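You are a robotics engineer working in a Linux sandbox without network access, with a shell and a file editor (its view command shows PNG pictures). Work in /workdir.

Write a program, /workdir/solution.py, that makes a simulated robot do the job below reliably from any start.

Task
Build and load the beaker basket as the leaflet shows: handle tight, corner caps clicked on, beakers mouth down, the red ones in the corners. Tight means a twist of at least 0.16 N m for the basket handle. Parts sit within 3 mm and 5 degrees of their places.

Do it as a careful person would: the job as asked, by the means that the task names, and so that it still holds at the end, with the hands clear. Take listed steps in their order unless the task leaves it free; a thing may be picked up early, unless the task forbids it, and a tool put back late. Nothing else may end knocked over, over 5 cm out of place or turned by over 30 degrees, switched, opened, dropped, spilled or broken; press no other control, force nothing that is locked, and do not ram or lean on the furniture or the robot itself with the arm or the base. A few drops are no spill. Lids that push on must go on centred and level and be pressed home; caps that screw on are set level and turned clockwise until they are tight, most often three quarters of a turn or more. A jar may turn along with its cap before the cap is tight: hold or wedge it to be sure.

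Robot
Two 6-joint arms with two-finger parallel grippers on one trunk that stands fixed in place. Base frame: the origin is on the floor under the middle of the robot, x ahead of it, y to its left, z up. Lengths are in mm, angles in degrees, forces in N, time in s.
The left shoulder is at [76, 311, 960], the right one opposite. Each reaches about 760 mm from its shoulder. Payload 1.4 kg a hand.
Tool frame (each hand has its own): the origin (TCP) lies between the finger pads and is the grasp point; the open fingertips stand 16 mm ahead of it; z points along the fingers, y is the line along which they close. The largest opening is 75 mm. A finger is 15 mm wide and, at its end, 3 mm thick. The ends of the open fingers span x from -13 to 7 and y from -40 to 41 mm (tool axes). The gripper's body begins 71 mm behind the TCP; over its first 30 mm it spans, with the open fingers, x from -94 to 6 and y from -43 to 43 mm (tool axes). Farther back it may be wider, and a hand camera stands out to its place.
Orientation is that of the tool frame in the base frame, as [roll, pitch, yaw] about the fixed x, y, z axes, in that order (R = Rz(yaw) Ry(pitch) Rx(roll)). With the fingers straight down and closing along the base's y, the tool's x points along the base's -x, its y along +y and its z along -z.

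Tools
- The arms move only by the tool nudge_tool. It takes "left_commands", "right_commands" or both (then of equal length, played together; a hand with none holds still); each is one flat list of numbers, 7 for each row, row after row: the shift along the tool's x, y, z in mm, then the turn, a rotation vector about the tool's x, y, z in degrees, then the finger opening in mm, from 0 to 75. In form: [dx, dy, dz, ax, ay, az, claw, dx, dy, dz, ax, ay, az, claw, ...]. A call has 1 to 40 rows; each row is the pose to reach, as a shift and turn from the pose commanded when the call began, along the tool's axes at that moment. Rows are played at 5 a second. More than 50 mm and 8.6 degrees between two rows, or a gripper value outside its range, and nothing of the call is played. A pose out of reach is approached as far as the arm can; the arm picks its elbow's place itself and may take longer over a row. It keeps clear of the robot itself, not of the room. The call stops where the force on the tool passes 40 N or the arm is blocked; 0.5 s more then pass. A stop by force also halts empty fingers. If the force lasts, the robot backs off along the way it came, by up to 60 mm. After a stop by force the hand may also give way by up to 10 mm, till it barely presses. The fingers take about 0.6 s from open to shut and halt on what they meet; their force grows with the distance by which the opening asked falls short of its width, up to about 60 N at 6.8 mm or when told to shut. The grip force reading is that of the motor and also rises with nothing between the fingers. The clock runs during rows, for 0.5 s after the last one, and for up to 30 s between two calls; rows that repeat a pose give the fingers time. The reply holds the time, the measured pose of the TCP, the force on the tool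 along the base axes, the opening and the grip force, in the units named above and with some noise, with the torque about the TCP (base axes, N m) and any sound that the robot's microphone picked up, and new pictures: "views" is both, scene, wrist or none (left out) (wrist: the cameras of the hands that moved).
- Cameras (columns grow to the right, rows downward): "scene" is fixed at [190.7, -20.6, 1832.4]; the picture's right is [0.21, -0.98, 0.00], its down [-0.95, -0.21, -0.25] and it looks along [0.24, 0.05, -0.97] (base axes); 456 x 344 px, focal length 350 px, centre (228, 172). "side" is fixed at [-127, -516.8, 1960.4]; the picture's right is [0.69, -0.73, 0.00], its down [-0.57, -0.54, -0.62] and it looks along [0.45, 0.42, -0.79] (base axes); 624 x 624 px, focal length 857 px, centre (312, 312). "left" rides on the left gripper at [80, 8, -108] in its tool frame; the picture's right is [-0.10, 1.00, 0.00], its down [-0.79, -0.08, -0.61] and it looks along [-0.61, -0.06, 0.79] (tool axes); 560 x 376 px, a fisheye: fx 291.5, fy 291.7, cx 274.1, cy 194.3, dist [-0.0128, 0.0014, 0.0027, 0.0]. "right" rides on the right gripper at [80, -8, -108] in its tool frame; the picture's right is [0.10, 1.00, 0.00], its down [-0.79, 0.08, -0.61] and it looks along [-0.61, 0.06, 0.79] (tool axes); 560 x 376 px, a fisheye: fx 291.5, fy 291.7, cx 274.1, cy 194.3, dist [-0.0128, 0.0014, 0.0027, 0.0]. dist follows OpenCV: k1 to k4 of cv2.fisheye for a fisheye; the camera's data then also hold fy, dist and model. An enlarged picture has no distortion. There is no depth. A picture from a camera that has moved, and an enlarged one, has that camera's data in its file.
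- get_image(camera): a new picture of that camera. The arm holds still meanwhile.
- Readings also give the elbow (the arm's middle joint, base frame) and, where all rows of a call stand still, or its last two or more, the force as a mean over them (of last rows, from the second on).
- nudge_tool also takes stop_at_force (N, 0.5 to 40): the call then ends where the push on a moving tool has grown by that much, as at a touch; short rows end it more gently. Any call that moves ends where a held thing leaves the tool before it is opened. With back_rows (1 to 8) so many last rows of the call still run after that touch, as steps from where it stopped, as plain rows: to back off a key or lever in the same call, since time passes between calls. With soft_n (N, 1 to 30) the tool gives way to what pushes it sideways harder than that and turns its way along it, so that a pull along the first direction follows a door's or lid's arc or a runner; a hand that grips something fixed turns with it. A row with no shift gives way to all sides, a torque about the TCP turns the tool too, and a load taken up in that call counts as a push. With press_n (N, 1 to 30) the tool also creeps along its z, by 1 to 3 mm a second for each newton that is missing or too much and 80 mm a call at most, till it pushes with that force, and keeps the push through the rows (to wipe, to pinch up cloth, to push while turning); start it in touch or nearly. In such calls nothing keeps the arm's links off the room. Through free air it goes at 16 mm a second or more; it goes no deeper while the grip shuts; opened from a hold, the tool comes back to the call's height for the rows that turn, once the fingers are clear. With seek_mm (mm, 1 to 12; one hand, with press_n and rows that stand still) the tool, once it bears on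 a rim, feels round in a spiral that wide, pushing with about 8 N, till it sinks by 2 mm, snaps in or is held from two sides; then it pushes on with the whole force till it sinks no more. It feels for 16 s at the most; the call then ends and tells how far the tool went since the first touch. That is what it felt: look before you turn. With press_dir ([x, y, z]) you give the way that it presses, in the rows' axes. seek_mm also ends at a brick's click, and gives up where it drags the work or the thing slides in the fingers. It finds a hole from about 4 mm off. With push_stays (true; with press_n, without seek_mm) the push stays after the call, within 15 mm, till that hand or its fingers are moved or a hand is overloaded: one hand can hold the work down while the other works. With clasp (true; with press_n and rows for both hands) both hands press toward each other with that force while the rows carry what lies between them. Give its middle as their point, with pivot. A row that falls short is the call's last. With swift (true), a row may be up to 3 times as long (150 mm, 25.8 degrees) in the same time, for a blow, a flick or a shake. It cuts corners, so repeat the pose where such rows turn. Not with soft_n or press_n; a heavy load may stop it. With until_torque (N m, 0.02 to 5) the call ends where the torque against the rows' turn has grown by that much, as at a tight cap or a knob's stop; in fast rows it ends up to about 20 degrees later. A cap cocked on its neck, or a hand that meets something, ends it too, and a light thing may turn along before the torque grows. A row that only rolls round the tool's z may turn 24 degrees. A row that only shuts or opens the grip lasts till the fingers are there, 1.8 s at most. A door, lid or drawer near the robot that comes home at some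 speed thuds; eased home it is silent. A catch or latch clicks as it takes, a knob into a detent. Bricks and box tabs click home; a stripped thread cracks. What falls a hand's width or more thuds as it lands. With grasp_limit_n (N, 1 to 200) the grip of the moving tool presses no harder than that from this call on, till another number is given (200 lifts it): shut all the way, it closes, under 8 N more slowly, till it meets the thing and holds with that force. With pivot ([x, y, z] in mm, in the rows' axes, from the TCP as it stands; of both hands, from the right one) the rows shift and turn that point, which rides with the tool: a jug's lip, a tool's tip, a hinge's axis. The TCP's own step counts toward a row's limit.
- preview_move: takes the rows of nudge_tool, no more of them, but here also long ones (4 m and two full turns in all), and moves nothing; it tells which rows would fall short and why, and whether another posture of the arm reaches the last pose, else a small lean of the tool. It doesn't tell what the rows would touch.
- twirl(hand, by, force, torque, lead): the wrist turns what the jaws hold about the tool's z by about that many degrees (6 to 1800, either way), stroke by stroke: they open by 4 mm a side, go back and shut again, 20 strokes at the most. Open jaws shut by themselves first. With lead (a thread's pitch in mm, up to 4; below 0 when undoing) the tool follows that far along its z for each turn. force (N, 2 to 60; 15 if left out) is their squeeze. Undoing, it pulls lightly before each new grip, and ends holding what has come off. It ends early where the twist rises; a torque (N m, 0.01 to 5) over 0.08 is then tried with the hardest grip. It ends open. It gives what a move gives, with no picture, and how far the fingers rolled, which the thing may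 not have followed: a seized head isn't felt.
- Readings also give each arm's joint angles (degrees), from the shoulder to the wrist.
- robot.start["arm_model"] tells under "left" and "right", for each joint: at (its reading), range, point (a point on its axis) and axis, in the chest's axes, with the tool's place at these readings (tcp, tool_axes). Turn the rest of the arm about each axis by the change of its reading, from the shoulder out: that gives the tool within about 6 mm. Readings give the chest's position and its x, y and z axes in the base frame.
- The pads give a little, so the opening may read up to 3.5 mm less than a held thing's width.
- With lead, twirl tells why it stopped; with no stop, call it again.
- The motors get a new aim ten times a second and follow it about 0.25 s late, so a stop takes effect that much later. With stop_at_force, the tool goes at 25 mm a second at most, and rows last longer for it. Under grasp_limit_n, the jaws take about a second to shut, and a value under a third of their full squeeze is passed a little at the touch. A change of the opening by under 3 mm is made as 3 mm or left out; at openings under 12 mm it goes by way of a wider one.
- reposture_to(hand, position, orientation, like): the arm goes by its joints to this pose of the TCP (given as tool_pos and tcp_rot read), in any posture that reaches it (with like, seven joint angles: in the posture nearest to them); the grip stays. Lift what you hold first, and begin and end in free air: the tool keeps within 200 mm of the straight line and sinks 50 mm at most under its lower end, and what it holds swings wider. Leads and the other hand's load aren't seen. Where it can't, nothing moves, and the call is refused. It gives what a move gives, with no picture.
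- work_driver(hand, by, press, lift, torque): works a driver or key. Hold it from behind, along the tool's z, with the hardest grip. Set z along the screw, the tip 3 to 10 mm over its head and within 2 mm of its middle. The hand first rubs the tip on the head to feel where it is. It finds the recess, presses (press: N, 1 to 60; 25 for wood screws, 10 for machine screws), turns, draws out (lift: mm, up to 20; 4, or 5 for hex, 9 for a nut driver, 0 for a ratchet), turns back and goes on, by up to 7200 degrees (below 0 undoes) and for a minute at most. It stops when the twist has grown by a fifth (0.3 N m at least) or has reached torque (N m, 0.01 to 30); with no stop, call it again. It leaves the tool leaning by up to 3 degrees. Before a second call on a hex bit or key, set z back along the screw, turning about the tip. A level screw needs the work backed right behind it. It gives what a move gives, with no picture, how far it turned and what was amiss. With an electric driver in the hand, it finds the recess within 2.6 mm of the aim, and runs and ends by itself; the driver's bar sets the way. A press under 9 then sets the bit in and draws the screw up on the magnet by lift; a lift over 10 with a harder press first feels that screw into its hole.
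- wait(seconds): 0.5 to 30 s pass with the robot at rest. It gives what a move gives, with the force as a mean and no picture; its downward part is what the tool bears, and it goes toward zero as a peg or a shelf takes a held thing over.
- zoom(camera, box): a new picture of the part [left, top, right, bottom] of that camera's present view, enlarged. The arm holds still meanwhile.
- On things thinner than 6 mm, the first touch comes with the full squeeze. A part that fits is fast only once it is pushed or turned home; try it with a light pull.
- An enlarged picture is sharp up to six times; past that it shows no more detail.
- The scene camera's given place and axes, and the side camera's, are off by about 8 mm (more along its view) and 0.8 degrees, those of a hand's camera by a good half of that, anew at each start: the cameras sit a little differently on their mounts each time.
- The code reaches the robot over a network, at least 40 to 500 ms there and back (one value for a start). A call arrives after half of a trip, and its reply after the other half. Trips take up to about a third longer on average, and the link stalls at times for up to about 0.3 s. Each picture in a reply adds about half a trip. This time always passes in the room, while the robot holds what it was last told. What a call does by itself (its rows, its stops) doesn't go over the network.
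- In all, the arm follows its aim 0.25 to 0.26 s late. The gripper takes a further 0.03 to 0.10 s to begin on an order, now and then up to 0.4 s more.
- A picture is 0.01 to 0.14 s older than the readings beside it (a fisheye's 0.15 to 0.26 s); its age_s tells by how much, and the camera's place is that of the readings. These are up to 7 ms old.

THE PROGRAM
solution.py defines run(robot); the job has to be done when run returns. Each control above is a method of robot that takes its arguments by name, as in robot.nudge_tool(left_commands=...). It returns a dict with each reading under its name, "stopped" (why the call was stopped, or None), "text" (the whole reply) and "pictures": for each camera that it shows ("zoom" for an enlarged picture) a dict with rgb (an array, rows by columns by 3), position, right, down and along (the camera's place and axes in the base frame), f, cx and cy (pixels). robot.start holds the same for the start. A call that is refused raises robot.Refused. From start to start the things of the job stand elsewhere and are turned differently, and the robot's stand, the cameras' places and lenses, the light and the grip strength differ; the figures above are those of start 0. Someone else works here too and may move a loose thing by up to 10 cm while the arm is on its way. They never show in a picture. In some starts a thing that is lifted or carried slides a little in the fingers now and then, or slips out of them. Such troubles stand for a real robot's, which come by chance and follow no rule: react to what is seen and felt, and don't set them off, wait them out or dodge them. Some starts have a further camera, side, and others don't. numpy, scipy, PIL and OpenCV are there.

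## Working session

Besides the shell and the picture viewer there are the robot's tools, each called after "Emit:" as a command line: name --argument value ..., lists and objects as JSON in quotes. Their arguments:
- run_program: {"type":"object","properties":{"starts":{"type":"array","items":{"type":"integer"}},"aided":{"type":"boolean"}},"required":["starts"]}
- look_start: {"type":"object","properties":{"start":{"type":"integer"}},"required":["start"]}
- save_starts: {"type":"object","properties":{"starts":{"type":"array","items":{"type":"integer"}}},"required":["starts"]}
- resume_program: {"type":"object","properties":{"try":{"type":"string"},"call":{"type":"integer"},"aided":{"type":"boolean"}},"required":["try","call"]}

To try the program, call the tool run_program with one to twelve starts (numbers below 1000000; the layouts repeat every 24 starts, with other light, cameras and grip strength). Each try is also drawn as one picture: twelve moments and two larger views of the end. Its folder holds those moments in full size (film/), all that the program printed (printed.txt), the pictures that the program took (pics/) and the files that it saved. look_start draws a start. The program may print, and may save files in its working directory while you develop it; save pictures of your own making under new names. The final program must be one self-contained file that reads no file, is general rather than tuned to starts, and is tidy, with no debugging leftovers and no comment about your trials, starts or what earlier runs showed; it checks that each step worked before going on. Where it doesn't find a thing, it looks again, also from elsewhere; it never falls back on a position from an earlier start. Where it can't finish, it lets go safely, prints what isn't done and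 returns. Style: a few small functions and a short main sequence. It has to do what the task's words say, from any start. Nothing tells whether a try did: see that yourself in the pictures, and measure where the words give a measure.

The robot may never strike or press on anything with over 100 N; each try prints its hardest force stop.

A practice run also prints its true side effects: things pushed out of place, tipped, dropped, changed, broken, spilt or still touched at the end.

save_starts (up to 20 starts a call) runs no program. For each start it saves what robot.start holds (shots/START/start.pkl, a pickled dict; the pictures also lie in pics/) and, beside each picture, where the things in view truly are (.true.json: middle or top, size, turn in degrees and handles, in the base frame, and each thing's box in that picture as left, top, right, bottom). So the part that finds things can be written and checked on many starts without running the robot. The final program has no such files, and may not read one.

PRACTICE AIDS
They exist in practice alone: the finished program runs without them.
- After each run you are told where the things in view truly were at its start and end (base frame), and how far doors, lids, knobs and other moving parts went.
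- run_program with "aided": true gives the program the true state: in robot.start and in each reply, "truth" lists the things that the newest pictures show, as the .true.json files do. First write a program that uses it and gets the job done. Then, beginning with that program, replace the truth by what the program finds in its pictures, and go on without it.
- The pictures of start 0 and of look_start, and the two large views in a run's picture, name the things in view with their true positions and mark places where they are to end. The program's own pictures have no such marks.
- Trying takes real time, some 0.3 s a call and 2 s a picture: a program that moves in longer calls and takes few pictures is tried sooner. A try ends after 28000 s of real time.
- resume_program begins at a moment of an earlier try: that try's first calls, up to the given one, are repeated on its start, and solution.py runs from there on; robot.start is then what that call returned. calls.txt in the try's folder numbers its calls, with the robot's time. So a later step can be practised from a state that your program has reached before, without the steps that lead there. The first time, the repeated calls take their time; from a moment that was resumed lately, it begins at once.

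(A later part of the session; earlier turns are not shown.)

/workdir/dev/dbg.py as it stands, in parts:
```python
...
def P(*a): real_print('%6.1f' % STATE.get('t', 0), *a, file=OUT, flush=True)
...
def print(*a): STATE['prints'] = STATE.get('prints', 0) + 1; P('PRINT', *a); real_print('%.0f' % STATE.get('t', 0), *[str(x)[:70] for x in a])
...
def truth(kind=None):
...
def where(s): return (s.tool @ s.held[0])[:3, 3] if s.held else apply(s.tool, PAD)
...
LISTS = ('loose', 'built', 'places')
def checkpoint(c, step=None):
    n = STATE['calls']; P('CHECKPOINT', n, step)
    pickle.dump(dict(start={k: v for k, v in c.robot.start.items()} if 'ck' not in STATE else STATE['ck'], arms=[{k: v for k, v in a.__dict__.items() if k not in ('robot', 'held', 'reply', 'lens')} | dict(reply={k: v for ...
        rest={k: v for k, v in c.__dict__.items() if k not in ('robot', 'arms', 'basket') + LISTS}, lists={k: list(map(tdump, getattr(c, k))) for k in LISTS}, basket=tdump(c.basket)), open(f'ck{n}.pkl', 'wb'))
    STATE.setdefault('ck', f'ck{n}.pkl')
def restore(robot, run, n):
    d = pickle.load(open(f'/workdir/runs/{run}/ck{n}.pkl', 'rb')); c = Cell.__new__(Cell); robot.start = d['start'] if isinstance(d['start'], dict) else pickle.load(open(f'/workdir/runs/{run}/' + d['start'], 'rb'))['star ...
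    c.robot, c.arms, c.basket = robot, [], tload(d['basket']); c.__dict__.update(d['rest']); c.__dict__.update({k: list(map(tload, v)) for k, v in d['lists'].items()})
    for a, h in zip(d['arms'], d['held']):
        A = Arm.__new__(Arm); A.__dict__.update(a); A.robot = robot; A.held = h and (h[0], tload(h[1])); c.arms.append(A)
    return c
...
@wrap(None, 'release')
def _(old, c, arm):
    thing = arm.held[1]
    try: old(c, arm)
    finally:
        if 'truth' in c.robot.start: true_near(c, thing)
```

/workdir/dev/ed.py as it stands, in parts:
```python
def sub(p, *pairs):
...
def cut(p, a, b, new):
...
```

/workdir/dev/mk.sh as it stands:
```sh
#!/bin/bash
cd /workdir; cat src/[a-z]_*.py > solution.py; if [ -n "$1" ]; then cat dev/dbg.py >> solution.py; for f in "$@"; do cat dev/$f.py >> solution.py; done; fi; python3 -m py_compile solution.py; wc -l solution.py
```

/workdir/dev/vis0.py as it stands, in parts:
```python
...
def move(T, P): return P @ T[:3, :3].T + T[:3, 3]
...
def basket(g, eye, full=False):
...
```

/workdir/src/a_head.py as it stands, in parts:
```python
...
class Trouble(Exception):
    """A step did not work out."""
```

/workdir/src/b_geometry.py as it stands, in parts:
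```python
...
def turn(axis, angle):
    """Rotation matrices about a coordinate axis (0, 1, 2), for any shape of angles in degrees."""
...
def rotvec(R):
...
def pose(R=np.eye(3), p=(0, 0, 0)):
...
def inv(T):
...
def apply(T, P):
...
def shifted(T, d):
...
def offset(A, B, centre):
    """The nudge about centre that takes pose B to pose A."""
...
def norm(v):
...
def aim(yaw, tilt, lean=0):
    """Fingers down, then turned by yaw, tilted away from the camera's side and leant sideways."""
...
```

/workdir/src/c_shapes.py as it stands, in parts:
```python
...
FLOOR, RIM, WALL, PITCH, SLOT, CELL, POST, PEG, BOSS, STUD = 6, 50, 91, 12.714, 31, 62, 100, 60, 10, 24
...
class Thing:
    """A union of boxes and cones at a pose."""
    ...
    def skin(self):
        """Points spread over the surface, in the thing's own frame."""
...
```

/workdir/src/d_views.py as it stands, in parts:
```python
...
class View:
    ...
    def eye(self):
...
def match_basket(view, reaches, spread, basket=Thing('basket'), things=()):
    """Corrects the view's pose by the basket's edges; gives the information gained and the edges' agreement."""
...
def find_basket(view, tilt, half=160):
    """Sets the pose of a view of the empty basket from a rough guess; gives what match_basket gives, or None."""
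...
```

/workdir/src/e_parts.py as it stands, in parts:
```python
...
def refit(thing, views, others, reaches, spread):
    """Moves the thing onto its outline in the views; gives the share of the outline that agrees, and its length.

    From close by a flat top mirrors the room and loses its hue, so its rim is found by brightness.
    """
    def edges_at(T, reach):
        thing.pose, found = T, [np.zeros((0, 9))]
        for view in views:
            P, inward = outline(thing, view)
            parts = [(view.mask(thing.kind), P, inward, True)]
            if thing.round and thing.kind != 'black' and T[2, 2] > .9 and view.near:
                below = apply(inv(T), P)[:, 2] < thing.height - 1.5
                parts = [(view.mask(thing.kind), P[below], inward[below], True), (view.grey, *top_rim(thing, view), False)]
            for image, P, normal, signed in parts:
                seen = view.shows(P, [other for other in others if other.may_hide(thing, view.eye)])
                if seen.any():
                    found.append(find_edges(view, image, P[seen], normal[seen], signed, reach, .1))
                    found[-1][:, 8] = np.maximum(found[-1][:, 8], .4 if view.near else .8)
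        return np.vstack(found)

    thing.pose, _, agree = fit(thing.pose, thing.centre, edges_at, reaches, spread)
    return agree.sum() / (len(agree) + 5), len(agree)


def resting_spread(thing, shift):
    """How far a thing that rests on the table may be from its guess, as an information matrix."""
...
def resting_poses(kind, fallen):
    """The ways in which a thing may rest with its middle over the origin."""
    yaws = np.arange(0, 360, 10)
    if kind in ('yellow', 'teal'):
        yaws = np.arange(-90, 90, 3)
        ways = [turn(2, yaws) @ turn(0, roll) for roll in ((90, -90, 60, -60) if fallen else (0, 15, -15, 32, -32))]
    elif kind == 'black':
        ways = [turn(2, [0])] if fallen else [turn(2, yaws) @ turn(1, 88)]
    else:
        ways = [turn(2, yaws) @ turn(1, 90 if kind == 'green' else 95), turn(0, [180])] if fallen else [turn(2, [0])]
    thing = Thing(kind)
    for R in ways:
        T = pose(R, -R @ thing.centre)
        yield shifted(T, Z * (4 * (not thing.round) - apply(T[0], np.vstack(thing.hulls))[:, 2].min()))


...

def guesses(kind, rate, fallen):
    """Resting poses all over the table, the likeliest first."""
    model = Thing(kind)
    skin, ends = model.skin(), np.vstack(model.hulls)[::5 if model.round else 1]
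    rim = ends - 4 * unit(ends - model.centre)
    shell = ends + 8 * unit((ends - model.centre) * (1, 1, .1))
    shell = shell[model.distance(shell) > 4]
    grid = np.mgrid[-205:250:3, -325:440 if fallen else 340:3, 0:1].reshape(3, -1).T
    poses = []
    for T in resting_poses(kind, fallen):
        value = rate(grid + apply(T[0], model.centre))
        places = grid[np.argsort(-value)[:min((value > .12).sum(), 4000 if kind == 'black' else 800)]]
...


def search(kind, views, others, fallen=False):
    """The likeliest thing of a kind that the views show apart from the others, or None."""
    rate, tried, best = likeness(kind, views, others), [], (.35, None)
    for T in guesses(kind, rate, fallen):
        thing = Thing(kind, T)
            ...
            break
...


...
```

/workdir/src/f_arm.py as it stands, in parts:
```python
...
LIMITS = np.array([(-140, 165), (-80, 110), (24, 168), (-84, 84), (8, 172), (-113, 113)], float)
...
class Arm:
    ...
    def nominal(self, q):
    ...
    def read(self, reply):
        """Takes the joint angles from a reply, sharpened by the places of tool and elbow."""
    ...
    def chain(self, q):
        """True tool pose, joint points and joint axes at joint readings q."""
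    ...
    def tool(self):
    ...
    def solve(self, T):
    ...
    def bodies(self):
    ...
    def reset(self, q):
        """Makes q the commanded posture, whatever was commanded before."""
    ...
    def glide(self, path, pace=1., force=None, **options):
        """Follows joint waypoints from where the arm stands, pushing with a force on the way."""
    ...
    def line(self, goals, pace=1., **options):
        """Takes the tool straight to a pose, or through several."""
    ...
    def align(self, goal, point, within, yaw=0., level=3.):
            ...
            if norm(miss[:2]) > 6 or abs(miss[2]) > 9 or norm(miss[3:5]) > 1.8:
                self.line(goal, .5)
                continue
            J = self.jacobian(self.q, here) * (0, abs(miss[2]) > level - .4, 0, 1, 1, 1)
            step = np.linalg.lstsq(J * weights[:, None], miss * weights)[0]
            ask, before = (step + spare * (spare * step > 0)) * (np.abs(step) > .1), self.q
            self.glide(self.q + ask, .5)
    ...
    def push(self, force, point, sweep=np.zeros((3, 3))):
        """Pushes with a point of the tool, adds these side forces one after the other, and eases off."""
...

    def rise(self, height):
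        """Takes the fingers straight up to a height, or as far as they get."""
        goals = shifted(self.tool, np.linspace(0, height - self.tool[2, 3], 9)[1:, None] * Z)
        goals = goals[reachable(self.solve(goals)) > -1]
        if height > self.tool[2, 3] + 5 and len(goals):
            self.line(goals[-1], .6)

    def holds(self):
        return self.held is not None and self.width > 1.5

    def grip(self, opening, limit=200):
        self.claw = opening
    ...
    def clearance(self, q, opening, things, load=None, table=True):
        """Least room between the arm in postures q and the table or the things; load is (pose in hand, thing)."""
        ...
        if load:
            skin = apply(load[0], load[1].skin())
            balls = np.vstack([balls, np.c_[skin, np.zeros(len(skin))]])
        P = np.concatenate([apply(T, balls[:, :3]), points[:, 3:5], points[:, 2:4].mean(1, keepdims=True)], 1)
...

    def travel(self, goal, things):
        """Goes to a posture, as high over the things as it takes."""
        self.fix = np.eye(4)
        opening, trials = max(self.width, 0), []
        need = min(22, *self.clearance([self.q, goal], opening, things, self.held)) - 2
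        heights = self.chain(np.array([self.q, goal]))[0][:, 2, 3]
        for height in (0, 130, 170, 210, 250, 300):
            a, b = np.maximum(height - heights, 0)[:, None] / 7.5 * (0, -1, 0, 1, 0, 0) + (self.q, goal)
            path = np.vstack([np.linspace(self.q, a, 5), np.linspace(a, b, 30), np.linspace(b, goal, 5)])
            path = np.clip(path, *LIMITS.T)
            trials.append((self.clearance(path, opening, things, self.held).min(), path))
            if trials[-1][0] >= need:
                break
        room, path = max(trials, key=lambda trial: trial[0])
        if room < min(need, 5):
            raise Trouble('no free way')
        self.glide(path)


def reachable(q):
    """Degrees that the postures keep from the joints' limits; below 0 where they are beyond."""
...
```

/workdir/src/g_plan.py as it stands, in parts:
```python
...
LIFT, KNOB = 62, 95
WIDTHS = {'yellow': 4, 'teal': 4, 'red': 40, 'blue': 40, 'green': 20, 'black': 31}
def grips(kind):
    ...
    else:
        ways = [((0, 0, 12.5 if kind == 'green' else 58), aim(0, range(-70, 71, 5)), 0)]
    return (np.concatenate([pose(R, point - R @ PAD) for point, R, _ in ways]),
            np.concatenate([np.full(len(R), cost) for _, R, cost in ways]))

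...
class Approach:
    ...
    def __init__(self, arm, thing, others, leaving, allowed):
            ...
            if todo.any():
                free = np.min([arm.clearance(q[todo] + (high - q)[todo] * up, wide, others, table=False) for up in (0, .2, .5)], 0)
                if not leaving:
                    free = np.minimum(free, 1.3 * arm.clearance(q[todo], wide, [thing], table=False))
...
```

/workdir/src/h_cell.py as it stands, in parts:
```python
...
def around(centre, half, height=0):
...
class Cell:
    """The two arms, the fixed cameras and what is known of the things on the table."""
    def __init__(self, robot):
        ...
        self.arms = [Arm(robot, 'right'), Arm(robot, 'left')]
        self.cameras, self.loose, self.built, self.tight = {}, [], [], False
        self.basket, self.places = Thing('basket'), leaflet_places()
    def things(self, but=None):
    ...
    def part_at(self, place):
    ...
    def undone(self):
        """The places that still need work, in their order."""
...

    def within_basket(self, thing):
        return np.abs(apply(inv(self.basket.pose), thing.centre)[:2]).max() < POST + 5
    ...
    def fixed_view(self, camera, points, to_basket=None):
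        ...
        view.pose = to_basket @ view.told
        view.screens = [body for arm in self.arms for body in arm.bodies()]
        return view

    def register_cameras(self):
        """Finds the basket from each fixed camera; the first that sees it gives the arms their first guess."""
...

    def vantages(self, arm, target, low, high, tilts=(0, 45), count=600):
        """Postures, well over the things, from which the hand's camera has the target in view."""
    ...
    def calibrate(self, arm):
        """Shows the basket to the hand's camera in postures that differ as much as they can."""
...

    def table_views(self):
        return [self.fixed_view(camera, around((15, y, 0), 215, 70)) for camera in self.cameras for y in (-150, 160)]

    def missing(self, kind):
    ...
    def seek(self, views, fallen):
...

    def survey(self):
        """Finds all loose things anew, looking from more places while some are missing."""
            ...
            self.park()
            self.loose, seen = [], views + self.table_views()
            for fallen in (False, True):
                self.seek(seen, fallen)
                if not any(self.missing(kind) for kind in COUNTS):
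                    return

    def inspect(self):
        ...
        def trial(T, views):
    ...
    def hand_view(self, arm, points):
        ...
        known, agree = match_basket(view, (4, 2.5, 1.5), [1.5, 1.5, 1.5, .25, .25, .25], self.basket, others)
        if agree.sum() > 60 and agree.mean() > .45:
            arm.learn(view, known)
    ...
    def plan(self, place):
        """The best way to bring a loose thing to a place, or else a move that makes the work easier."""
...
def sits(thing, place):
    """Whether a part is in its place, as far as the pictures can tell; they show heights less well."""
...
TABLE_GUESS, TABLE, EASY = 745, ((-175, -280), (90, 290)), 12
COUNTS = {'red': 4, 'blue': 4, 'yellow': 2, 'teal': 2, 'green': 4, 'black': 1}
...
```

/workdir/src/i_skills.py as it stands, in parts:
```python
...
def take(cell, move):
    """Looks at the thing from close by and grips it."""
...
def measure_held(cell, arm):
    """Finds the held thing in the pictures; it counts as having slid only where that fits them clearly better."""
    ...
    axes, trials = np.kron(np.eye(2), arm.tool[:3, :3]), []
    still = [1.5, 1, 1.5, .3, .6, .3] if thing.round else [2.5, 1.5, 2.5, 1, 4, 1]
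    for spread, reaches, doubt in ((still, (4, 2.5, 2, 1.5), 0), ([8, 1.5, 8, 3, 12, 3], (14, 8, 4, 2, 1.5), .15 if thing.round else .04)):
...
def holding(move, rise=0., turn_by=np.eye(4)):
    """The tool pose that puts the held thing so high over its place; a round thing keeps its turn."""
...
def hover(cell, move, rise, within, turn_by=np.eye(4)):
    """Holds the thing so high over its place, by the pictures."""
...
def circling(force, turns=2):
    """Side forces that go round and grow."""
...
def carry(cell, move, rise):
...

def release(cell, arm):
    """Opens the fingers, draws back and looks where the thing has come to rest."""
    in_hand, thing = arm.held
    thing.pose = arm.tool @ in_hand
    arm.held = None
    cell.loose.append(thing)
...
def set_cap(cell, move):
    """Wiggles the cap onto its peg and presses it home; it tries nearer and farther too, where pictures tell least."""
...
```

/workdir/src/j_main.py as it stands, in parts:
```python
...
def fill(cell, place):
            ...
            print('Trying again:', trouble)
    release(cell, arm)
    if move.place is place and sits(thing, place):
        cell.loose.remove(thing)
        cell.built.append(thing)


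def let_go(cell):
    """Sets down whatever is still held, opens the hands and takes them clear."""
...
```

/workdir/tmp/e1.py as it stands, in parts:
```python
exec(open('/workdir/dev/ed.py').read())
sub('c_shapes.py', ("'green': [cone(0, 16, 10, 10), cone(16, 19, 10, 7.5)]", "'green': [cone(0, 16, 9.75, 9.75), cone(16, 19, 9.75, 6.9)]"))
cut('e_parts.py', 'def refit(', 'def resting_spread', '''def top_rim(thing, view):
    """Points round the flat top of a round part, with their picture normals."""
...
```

```bash
cd /workdir; cat > tmp/e2.py <<'E'
exec(open('/workdir/dev/ed.py').read())
sub('e_parts.py',
 ("return agree.sum() / (len(agree) + 5), len(agree)", "return (agree.sum() + 2.5) / (len(agree) + 5), len(agree)"),
 ("and its length.\n\n    From close", "and its length.\n\n    The share of a hidden thing is a half. From close"),
 ("[], (.35, None)", "[], (.38, None)"),
 ("    for T in guesses(kind, rate, fallen):", "    for T in guesses(kind, rate, others[0], fallen):"),
 ('''def guesses(kind, rate, fallen):
    """Resting poses all over the table, the likeliest first."""''', '''def guesses(kind, rate, basket, fallen):
    """Resting poses all over the table and in the basket, the likeliest first."""'''),
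 ("    grid = np.mgrid[-205:250:3, -325:440 if fallen else 340:3, 0:1].reshape(3, -1).T\n",
  "    grid = np.mgrid[-205:300 if fallen else 250:3, -325:440 if fallen else 340:3, 0:1].reshape(3, -1).T\n    grid[np.abs(apply(inv(basket.pose), grid)).max(1) < WALL, 2] = FLOOR\n"),
 ("for roll in ((90, -90, 60, -60) if fallen else (0, 15, -15, 32, -32))]", "for roll in (0, 15, -15, 32, -32) + (90, -90, 60, -60) * fallen]"),
 ("ways = [turn(2, [0])] if fallen else [turn(2, yaws) @ turn(1, 88)]", "ways = [turn(2, yaws) @ turn(1, 88)] + [turn(2, [0])] * fallen"),
 ("ways = [turn(2, yaws) @ turn(1, 90 if kind == 'green' else 95), turn(0, [180])] if fallen else [turn(2, [0])]", "ways = [turn(2, [0])] + [turn(2, yaws) @ turn(1, 90 if kind == 'green' else 95), turn(0, [180])] * fallen"),
 ('"""The likeliest thing of a kind that the views show apart from the others, or None."""', '"""The likeliest thing of a kind that the views show apart from the others, the basket first, or None."""'),
)
sub('f_arm.py',
 ("""                self.line(goal, .5)
                continue
""", """                self.line(goal, .5)
                if norm(miss[:3]) > 10 and norm(apply(self.tool @ inv(goal), point) - here) < 1.5:
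                    raise Trouble('something is in the way of the hand')
                continue
"""),
 ("            skin = apply(load[0], load[1].skin())\n", "            skin = apply(load[0], np.vstack([load[1].skin(), np.vstack(load[1].hulls)[::5 if load[1].round else 1]]))\n"),
)
cut('f_arm.py', '    def rise(', '    def holds(', '''    def rise(self, height):
        """Takes the fingers straight up to a height, or as far as they get; what they hold may hang 35 mm lower."""
        low = self.tool[2, 3]
        if self.held:
            low = min(low, apply(self.tool @ self.held[0], np.vstack(self.held[1].hulls))[:, 2].min() + 35)
        goals = shifted(self.tool, np.linspace(0, height - low, 9)[1:, None] * Z)
        goals = goals[reachable(self.solve(goals)) > -1]
        if height > low + 5 and len(goals):
            self.line(goals[-1], .6)

''')
cut('f_arm.py', '    def travel(', 'def reachable', '''    def travel(self, goal, things):
        """Goes to a posture, as high over the things as it takes; away from both ends it keeps more room."""
        self.fix, trials = np.eye(4), []
        heights = self.chain(np.array([self.q, goal]))[0][:, 2, 3]
        for height in (0, 130, 170, 210, 250, 300):
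            a, b = np.maximum(height - heights, 0)[:, None] / 7.5 * (0, -1, 0, 1, 0, 0) + (self.q, goal)
            path = np.clip(np.vstack([np.linspace(self.q, a, 5), np.linspace(a, b, 30), np.linspace(b, goal, 5)]), *LIMITS.T)
            room = self.clearance(path, max(self.width, 0), things, self.held)
            gone = np.r_[0, np.cumsum(norm(np.diff(self.nominal(path)[:, :3, 3], axis=0)))] / 5
            need = np.minimum(np.minimum(room[0] + gone, room[-1] + gone[-1] - gone), 22) - 2
            trials.append(((room - need).min(), room, path))
            if trials[-1][0] >= 0:
                break
        _, room, path = max(trials, key=lambda trial: trial[0])
        if room.min() < min(room[0], room[-1], 7) - 2:
            raise Trouble('no free way')
        self.glide(path)


''')
sub('g_plan.py',
 ("""    else:
        ways = [((0, 0, 12.5 if kind == 'green' else 58), aim(0, range(-70, 71, 5)), 0)]
""", """    else:
        ways = [((0, 0, z), aim(0, range(-70, 71, 5)), .7 * k) for k, z in enumerate([12.5] if kind == 'green' else [58, 63])]
"""),
 ("""                free = np.min([arm.clearance(q[todo] + (high - q)[todo] * up, wide, others, table=False) for up in (0, .2, .5)], 0)
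""", """                stages = [(0, wide), (.2, wide), (.5, wide)] + [(up, WIDTHS[thing.kind] - 2) for up in (.1, .35, .65)]
                free = np.min([arm.clearance(q[todo] + (high - q)[todo] * up, span, others, table=False) for up, span in stages], 0)
"""),
)
sub('h_cell.py',
 ("        view.screens = [body for arm in self.arms for body in arm.bodies()]\n", "        view.screens = [body for arm in self.arms for body in arm.bodies() if self.cameras]\n"),
 ("if agree.sum() > 60 and agree.mean() > .45:", "if agree.sum() > 60 and agree.mean() > .45 or agree.sum() > 25 and agree.mean() > .55:"),
 ("self.cameras, self.loose, self.built, self.tight = {}, [], [], False", "self.cameras, self.loose, self.built, self.clicked, self.tight = {}, [], [], [], False"),
 ("""    def within_basket(""", """    def book(self, thing, place):
        \"\"\"Counts a loose thing as built in if it sits in this place, a cap only if it has clicked there.\"\"\"
        if sits(thing, place) and (place.kind != 'green' or place in self.clicked):
            self.loose.remove(thing)
            self.built.append(thing)

    def within_basket("""),
 ("""    def table_views(self):
        return [self.fixed_view(camera, around((15, y, 0), 215, 70)) for camera in self.cameras for y in (-150, 160)]
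""", """    def table_views(self, *strips):
        return [self.fixed_view(camera, around((15, y, 0), 215, 70)) for camera in self.cameras for y in strips]
"""),
 ("""            self.loose, seen = [], views + self.table_views()
            for fallen in (False, True):
                self.seek(seen, fallen)
                if not any(self.missing(kind) for kind in COUNTS):
                    return
""", """            self.loose, seen = [], views + self.table_views(-150, 160)
            self.check_place(seen, self.undone()[0])
            for fallen in (False, True):
                self.seek(seen + self.table_views(*[280] * fallen), fallen)
                if not any(self.missing(kind) for kind in COUNTS):
                    return
"""),
 ("""    def survey(self):""", """    def check_place(self, views, place):
        \"\"\"Looks whether a part stands in the place that was worked on last.\"\"\"
        thing = Thing(place.kind, place.pose)
        if not self.part_at(place) and refit(thing, views, self.things(), (4, 3, 2), resting_spread(thing, 3))[0] > .55:
            self.loose.append(thing)
            self.book(thing, place)

    def survey(self):"""),
)
cut('h_cell.py', '    def register_cameras(', '    def vantages(', '''    def register(self, camera, to_basket, half):
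        """Finds the basket from a fixed camera; the first that sees it gives the arms their first guess."""
        view = self.fixed_view(camera, around(0, half), to_basket)
        if not find_basket(view, 1, half + 50):
            return False
        view = self.fixed_view(camera, around(0, 115, RIM), view.pose @ inv(view.told))
        match_basket(view, (3, 2, 1.5, 1), [20, 20, 20, 1, 1, 1])
        self.cameras[camera] = to_basket = view.pose @ inv(view.told)
        if len(self.cameras) == 1:
            R = turn(2, rotvec(to_basket[:3, :3])[2])
            for arm in self.arms:
                arm.base = pose(R, R @ (arm.foot - inv(to_basket)[:3, 3]))
        return True

    def register_cameras(self):
        areas = [((480, 0), 250)] + [((x, y), 160) for x in (480, 380, 600) for y in (0, -170, 170)]
        for camera in [name for name in ('scene', 'side') if name in self.robot.start['pictures']]:
            guesses = [(T, half) for T in self.cameras.values() for half in (150, 220)]
            for to_basket, half in guesses or [(pose(p=-np.r_[middle, TABLE_GUESS]), half) for middle, half in areas]:
                if self.register(camera, to_basket, half):
                    break
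        if not self.cameras:
            raise Trouble('the basket was not found')

''')
sub('i_skills.py',
 ("still = [1.5, 1, 1.5, .3, .6, .3] if", "still = [2.5, 1, 2.5, .3, .6, .3] if"),
 ('''def release(cell, arm):
    """Opens the fingers, draws back and looks where the thing has come to rest."""
    in_hand, thing = arm.held
    thing.pose = arm.tool @ in_hand
''', '''def release(cell, move):
    """Opens the fingers, draws back and looks where the thing has come to rest."""
    arm, thing = move.arm, move.thing
    thing.pose = shifted(arm.tool @ arm.held[0], -Z * height(move) * (thing.kind != 'black'))
'''))
sub('j_main.py', ("""    release(cell, arm)
    if move.place is place and sits(thing, place):
        cell.loose.remove(thing)
        cell.built.append(thing)
""", """    release(cell, move)
    if move.place is place:
        cell.book(thing, place)
"""))
sub('dev/dbg.py', ("""def _(old, c, arm):
    thing = arm.held[1]
    try: old(c, arm)""", """def _(old, c, move):
    thing = move.thing
    try: old(c, move)"""),
 ("rest={k: v for k, v in c.__dict__.items() if k not in ('robot', 'arms', 'basket') + LISTS}", "clicked=[c.places.index(p) for p in c.clicked], rest={k: v for k, v in c.__dict__.items() if k not in ('robot', 'arms', 'basket', 'clicked') + LISTS}"),
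 ("    for a, h in zip(d['arms'], d['held']):", "    c.clicked = [c.places[i] for i in d.get('clicked', [])]\n    for a, h in zip(d['arms'], d['held']):"))
E
python3 tmp/e2.py; cat tmp/p4.py; cat dev/undef.py | head -20
```

```text
exec(open('/workdir/dev/lib.py').read())
for start in map(int, sys.argv[1:]):
    c = Cell.__new__(Cell); c.arms = fake_arms(start); c.rng = np.random.default_rng(0); c.basket, c.places, c.built, c.tight = Thing('basket'), leaflet_places(), [], False
    c.loose = true_things(start); rows = []; t0 = time.time()
    for k, t in enumerate([t for t in c.loose if t.kind == 'red']): t.kind = 'red' if k % 2 else 'blue'
    for place in c.places:
        for _ in range(4):
            try: m = c.plan(place)
            except Trouble as e: rows.append(place.kind[0] + ('-' if 'was found' in str(e) else ' NOWAY')); c.built.append(place); break
            rows.append('%s%s%.0f%s' % (m.thing.kind[0], m.arm.side[0].upper(), m.cost, ('(%.0f,%.0f)' % m.rooms) * int(min(m.rooms) < 2)) + '>' * (m.place is not place)); m.thing.pose = m.end
            if m.place is place: c.loose.remove(m.thing); c.built.append(m.thing); break
    print(start, ' '.join(rows), '%.0fs' % (time.time() - t0), flush=True)
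import ast, builtins, sys, symtable
src=open('/workdir/solution.py').read(); top=symtable.symtable(src,'s','exec'); G={s.get_name() for s in top.get_symbols() if s.is_assigned() or s.is_imported() or s.is_namespace()}; used=set()
def walk(t):
    for s in t.get_symbols():
        if s.is_global() and s.is_referenced():
            used.add(s.get_name())
            if s.get_name() not in G and not hasattr(builtins,s.get_name()): print('undefined',s.get_name(),'in',t.get_name())
    for c in t.get_children(): walk(c)
walk(top); print('unused:', sorted(G-used-{'run','_'}))
```

```bash
cd /workdir; cat > dev/x5.py <<'E'
def seek_call(arm, press=8, wide=5):
    d = arm.tool[:3, :3].T @ -Z; t0 = STATE['t']
    r = arm.robot.nudge_tool(**{arm.side + '_commands': [0, 0, 0, 0, 0, 0, 0.] * 5}, press_n=press, seek_mm=wide, press_dir=d.tolist())
    arm.read(r); arm.sounds += r.get('heard', ''); P('  SEEK', r['stopped'], '%.1f s' % (STATE['t'] - t0), where(arm)); arm.reset(arm.q)
def main(robot):
    c = Cell(robot); c.register_cameras(); P('cameras', list(c.cameras))
    for arm in c.arms: c.calibrate(arm)
    c.survey(); c.early_moves = lambda: []
    n = sum(t['centre'][1] for t in truth('beaker')); STATE['limit'] = 900
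    key = int(abs(robot.start['right_tool_pos'][1]) * 10) % 2
    order = [5, 8] if key else [7, 6]
    for k in order:
        place = c.places[k]; move = c.plan(place); arm = move.arm
        if move.place is not place: continue
        take(c, move); arm.line(shifted(arm.tool, LIFT * Z), .6); carry(c, move, 30); arm.sounds = ''
        offs = [(0, 0), (2, 0), (-2, 0), (0, 2.5), (3.5, 0), (-3.5, 0)] if k < 7 else [(2, 1), (-2.5, -2.5), (2, -2), (0, 0)]
        for off in offs:
            for method in 'ABS':
                if 'snap' in arm.sounds: break
                beside = pose(p=(*off, 0)); hover(c, move, 12.5, .6, beside); e0 = (arm.tool @ arm.held[0] - move.end)[:3, 3]; B0 = c.basket.pose
                foot = arm.held[0][:3, 3]; hs = []
                try:
                    if method == 'A':
                        arm.push(-4 * Z, foot, np.zeros((2, 3))); hs.append((arm.tool @ arm.held[0] - move.end)[:3, 3])
                        arm.push(-5 * Z, foot, circling(3, 3))
                    if method == 'B':
                        arm.push(-2.5 * Z, foot, circling(2.5, 2)); hs.append((arm.tool @ arm.held[0] - move.end)[:3, 3])
                        arm.push(-4 * Z, foot, circling(5, 3))
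                    if method == 'S': seek_call(arm)
                except Trouble as t: P('trouble', t)
                measure_held(c, arm)
                P('TRIAL', k, method, off, 'from', e0, *hs, 'to', (arm.tool @ arm.held[0] - move.end)[:3, 3], 'basket', offset(c.basket.pose, B0, np.zeros(3))[[0, 1, 5]], arm.sounds)
                if 'snap' not in arm.sounds: arm.line(holding(move, 17), .4)
        if 'snap' not in arm.sounds:
            try: set_cap(c, move)
            except Trouble as t: P('trouble', t); return
        c.clicked.append(place); release(c, move); c.book(move.thing, place)
    let_go(c)
E
dev/mk.sh x5; python3 dev/undef.py; (timeout 550 python3 tmp/p4.py 6 10 7 19 2>&1 | tail -5)
```

```text
1777 solution.py
unused: ['VIEWS', 'job', 'restore']
6 gL13> yR5 yR3 tR7 tR3 bR6 gR5 gL5 gR3 gL3 rR5 bL5 rL4 bL5 bL4 rL4 bL4 rL7 30s
10 gR14> yR4 yR3 tR7 tR3 bL9 gR5 gL5 gR3 gL3 rR5 bL5 rL4 bL5 bL4 rL4 bL4 rL5 27s
7 yR4 yR6 tR7 tR3 bR25(2,25)> bR5 gR5 gL5 gR3 gR5 rL5 bL5 rL4 bL5 bL4 rL4 bL5 rL5 28s
19 yR2 yR5 tR4 tR3 bR4 gR5 gL6 gR3 gR6 rR4 bR5 rL5 bR5 bL5 rL4 bL5 rL4 30s
```

```bash
cd /workdir; python3 -c "
import pickle
for s in (0,1,2,5,6,8,17,3): print(s,int(abs(pickle.load(open(f'shots/{s}/start.pkl','rb'))['right_tool_pos'][1])*10)%2)"
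```

```text
0 0
1 0
2 0
5 0
6 0
8 0
17 0
3 1
```

```bash
cd /workdir; python3 - <<'E'
import pickle
for s in (0,1,2,5,6,8,17,3): print(s,pickle.load(open(f'shots/{s}/start.pkl','rb'))['right_tool_pos'])
E
```

```text
0 [268.3, -456.0, 963.9]
1 [294.6, -154.2, 1003.3]
2 [348.3, -188.2, 966.2]
5 [228.8, -503.6, 964.4]
6 [344.3, -190.2, 966.1]
8 [303.5, -134.8, 966.5]
17 [306.1, -128.0, 993.9]
3 [336.6, -204.7, 965.6]
```

```bash
cd /workdir; sed -i "s/key = int(abs(robot.start\['right_tool_pos'\]\[1\]) \* 10) % 2/key = robot.start['right_tool_pos'][0] > 305/" dev/x5.py; dev/mk.sh x5; grep -n "key =" solution.py
```

```text
1777 solution.py
1749:    key = robot.start['right_tool_pos'][0] > 305
```

Emit:
run_program --starts '[0,6,17,1]' --aided true

```text
start 0: the program ran to its end; ended at 609 s after 380 calls; force stops 0; side effects: none; picture: runs/022_start0/film.png
truly, at the start (base frame, mm): divider middle [560.0, -112.0, 772.0], turned 0.0 degrees; divider middle [565.0, -136.0, 772.0], turned 0.0 degrees; divider middle [560.0, -184.0, 772.0], turned 0.0 degrees; divider middle [560.0, -220.0, 772.0], turned 0.0 degrees; juice beaker middle [352.0, 212.0, 778.0], turned 92.0 degrees; juice beaker middle [381.0, 286.0, 778.0], turned 64.0 degrees; juice beaker middle [442.0, 205.0, 778.0], turned 89.0 degrees; juice beaker middle [475.0, 317.0, 778.0], turned 94.0 degrees; juice beaker middle [554.0, 222.0, 778.0], turned 85.0 degrees; juice beaker middle [551.0, 296.0, 778.0], turned 74.0 degrees; juice beaker middle [630.0, 217.0, 778.0], turned 91.0 degrees; juice beaker middle [660.0, 318.0, 778.0], turned 67.0 degrees; basket handle middle [421.0, -138.0, 757.0], turned -106.0 degrees; corner cap middle [344.0, -27.0, 751.0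], turned -106.0 degrees; corner cap middle [325.0, -73.0, 751.0], turned 58.0 degrees; corner cap middle [355.0, 28.0, 751.0], turned 86.0 degrees
truly, at the end (base frame, mm): divider middle [560.0, -112.0, 772.0], turned 0.0 degrees; divider middle [565.0, -136.0, 772.0], turned 0.0 degrees; divider middle [560.0, -184.0, 772.0], turned 0.0 degrees; divider middle [560.0, -220.0, 772.0], turned 0.0 degrees; juice beaker middle [352.0, 212.0, 778.0], turned 92.0 degrees; juice beaker middle [381.0, 286.0, 778.0], turned 64.0 degrees; juice beaker middle [442.0, 205.0, 778.0], turned 89.0 degrees; juice beaker middle [475.0, 317.0, 778.0], turned 94.0 degrees; juice beaker middle [554.0, 222.0, 778.0], turned 85.0 degrees; juice beaker middle [551.0, 296.0, 778.0], turned 74.0 degrees; juice beaker middle [630.0, 217.0, 778.0], turned 91.0 degrees; juice beaker middle [660.0, 318.0, 778.0], turned 67.0 degrees; basket handle middle [421.0, -138.0, 757.0], turned -106.0 degrees; corner cap middle [344.0, -27.0, 751.0], turned -106.0 degrees; corner cap middle [325.0, -73.0, 751.0], turned 58.0 degrees; corner cap middle [589.0, 131.0, 802.0], turned 98.0 degrees

start 6: the program ran to its end; ended at 555 s after 234 calls; force stops 0; side effects: none; picture: runs/022_start6/film.png
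truly, at the start (base frame, mm): divider middle [579.0, -90.0, 768.0], turned 1.0 degrees; divider middle [535.0, -133.0, 772.0], turned -2.0 degrees; divider middle [556.0, -166.0, 772.0], turned 0.0 degrees; divider middle [560.0, -220.0, 772.0], turned 0.0 degrees; juice beaker middle [382.0, 214.0, 778.0], turned 73.0 degrees; juice beaker middle [350.0, 328.0, 778.0], turned 100.0 degrees; juice beaker middle [337.0, 102.0, 778.0], turned 93.0 degrees; juice beaker middle [466.0, 322.0, 778.0], turned 105.0 degrees; juice beaker middle [466.0, 244.0, 778.0], turned 84.0 degrees; juice beaker middle [551.0, 291.0, 778.0], turned 100.0 degrees; juice beaker middle [555.0, 201.0, 778.0], turned 65.0 degrees; juice beaker middle [716.0, 288.0, 778.0], turned 106.0 degrees; basket handle middle [366.0, -165.0, 757.0], turned 180.0 degrees; corner cap middle [301.0, 164.0, 749.0], turned 179.0 degrees; corner cap middle [311.0, 13.0, 751.0], turned 98.0 degrees; corner cap middle [659.0, 15.0, 751.0], turned -166.0 degrees
truly, at the end (base frame, mm): divider middle [579.0, -90.0, 768.0], turned 1.0 degrees; divider middle [535.0, -133.0, 772.0], turned -2.0 degrees; divider middle [556.0, -166.0, 772.0], turned 0.0 degrees; divider middle [560.0, -220.0, 772.0], turned 0.0 degrees; juice beaker middle [382.0, 214.0, 778.0], turned 73.0 degrees; juice beaker middle [350.0, 328.0, 778.0], turned 100.0 degrees; juice beaker middle [333.0, 97.0, 778.0], turned 92.0 degrees; juice beaker middle [466.0, 322.0, 778.0], turned 105.0 degrees; juice beaker middle [466.0, 244.0, 778.0], turned 84.0 degrees; juice beaker middle [551.0, 291.0, 778.0], turned 100.0 degrees; juice beaker middle [555.0, 201.0, 778.0], turned 65.0 degrees; juice beaker middle [716.0, 288.0, 778.0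], turned 106.0 degrees; basket handle middle [366.0, -165.0, 757.0], turned 180.0 degrees; corner cap middle [301.0, 164.0, 749.0], turned 179.0 degrees; corner cap middle [586.0, -44.0, 802.0], turned 100.0 degrees; corner cap middle [659.0, 15.0, 751.0], turned -166.0 degrees

start 17: the program ran to its end; ended at 770 s after 513 calls; force stops 0; side effects: none; picture: runs/022_start17/film.png
truly, at the start (base frame, mm): divider middle [549.0, -80.0, 767.0], turned -5.0 degrees; divider middle [572.0, -128.0, 772.0], turned -4.0 degrees; divider middle [560.0, -184.0, 772.0], turned 0.0 degrees; divider middle [560.0, -220.0, 772.0], turned 0.0 degrees; juice beaker middle [342.0, 202.0, 778.0], turned 99.0 degrees; juice beaker middle [390.0, 302.0, 778.0], turned 100.0 degrees; juice beaker middle [458.0, 218.0, 778.0], turned 108.0 degrees; juice beaker middle [470.0, 331.0, 778.0], turned 67.0 degrees; juice beaker middle [551.0, 208.0, 778.0], turned 84.0 degrees; juice beaker middle [545.0, 292.0, 778.0], turned 90.0 degrees; juice beaker middle [650.0, 224.0, 778.0], turned 88.0 degrees; juice beaker middle [630.0, 306.0, 778.0], turned 76.0 degrees; basket handle middle [385.0, -146.0, 757.0], turned 91.0 degrees; corner cap middle [321.0, -163.0, 751.0], turned 138.0 degrees; corner cap middle [319.0, -20.0, 751.0], turned 76.0 degrees; corner cap middle [365.0, -242.0, 751.0], turned 120.0 degrees
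truly, at the end (base frame, mm): divider middle [547.0, -97.0, 768.0], turned -1.0 degrees; divider middle [572.0, -128.0, 772.0], turned -4.0 degrees; divider middle [560.0, -184.0, 772.0], turned 0.0 degrees; divider middle [560.0, -220.0, 772.0], turned 0.0 degrees; juice beaker middle [342.0, 202.0, 778.0], turned 99.0 degrees; juice beaker middle [390.0, 302.0, 778.0], turned 100.0 degrees; juice beaker middle [458.0, 218.0, 778.0], turned 108.0 degrees; juice beaker middle [470.0, 331.0, 778.0], turned 67.0 degrees; juice beaker middle [551.0, 208.0, 778.0], turned 84.0 degrees; juice beaker middle [545.0, 292.0, 778.0], turned 90.0 degrees; juice beaker middle [650.0, 224.0, 778.0], turned 88.0 degrees; juice beaker middle [630.0, 306.0, 778.0], turned 76.0 degrees; basket handle middle [385.0, -224.0, 757.0], turned 25.0 degrees; corner cap middle [376.0, 139.0, 802.0], turned 174.0 degrees; corner cap middle [553.0, -82.0, 802.0], turned 70.0 degrees; corner cap middle [365.0, -242.0, 751.0], turned 120.0 degrees

start 1: the program ran to its end; ended at 261 s after 132 calls; force stops 0; side effects: none; picture: runs/022_start1/film.png
truly, at the start (base frame, mm): divider middle [560.0, -112.0, 772.0], turned 0.0 degrees; divider middle [560.0, -148.0, 772.0], turned 0.0 degrees; divider middle [560.0, -184.0, 772.0], turned 0.0 degrees; divider middle [560.0, -220.0, 772.0], turned 0.0 degrees; juice beaker middle [347.0, 198.0, 778.0], turned 104.0 degrees; juice beaker middle [386.0, 317.0, 778.0], turned 106.0 degrees; juice beaker middle [476.0, 212.0, 778.0], turned 101.0 degrees; juice beaker middle [476.0, 302.0, 778.0], turned 99.0 degrees; juice beaker middle [560.0, 222.0, 778.0], turned 88.0 degrees; juice beaker middle [545.0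, 292.0, 778.0], turned 90.0 degrees; juice beaker middle [647.0, 198.0, 778.0], turned 82.0 degrees; juice beaker middle [672.0, 306.0, 778.0], turned 105.0 degrees; basket handle middle [346.0, 16.0, 757.0], turned -47.0 degrees; corner cap middle [321.0, -75.0, 751.0], turned -103.0 degrees; corner cap middle [428.0, -118.0, 751.0], turned 170.0 degrees; corner cap middle [445.0, -249.0, 751.0], turned -101.0 degrees
truly, at the end (base frame, mm): divider middle [560.0, -112.0, 772.0], turned 0.0 degrees; divider middle [560.0, -148.0, 772.0], turned 0.0 degrees; divider middle [560.0, -184.0, 772.0], turned 0.0 degrees; divider middle [560.0, -220.0, 772.0], turned 0.0 degrees; juice beaker middle [347.0, 198.0, 778.0], turned 104.0 degrees; juice beaker middle [386.0, 317.0, 778.0], turned 106.0 degrees; juice beaker middle [476.0, 212.0, 778.0], turned 101.0 degrees; juice beaker middle [476.0, 302.0, 778.0], turned 99.0 degrees; juice beaker middle [560.0, 222.0, 778.0], turned 88.0 degrees; juice beaker middle [545.0, 292.0, 778.0], turned 90.0 degrees; juice beaker middle [647.0, 198.0, 778.0], turned 82.0 degrees; juice beaker middle [672.0, 306.0, 778.0], turned 105.0 degrees; basket handle middle [346.0, 16.0, 757.0], turned -47.0 degrees; corner cap middle [594.0, 138.0, 802.0], turned -43.0 degrees; corner cap middle [428.0, -118.0, 751.0], turned 170.0 degrees; corner cap middle [445.0, -249.0, 751.0], turned -101.0 degrees
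```

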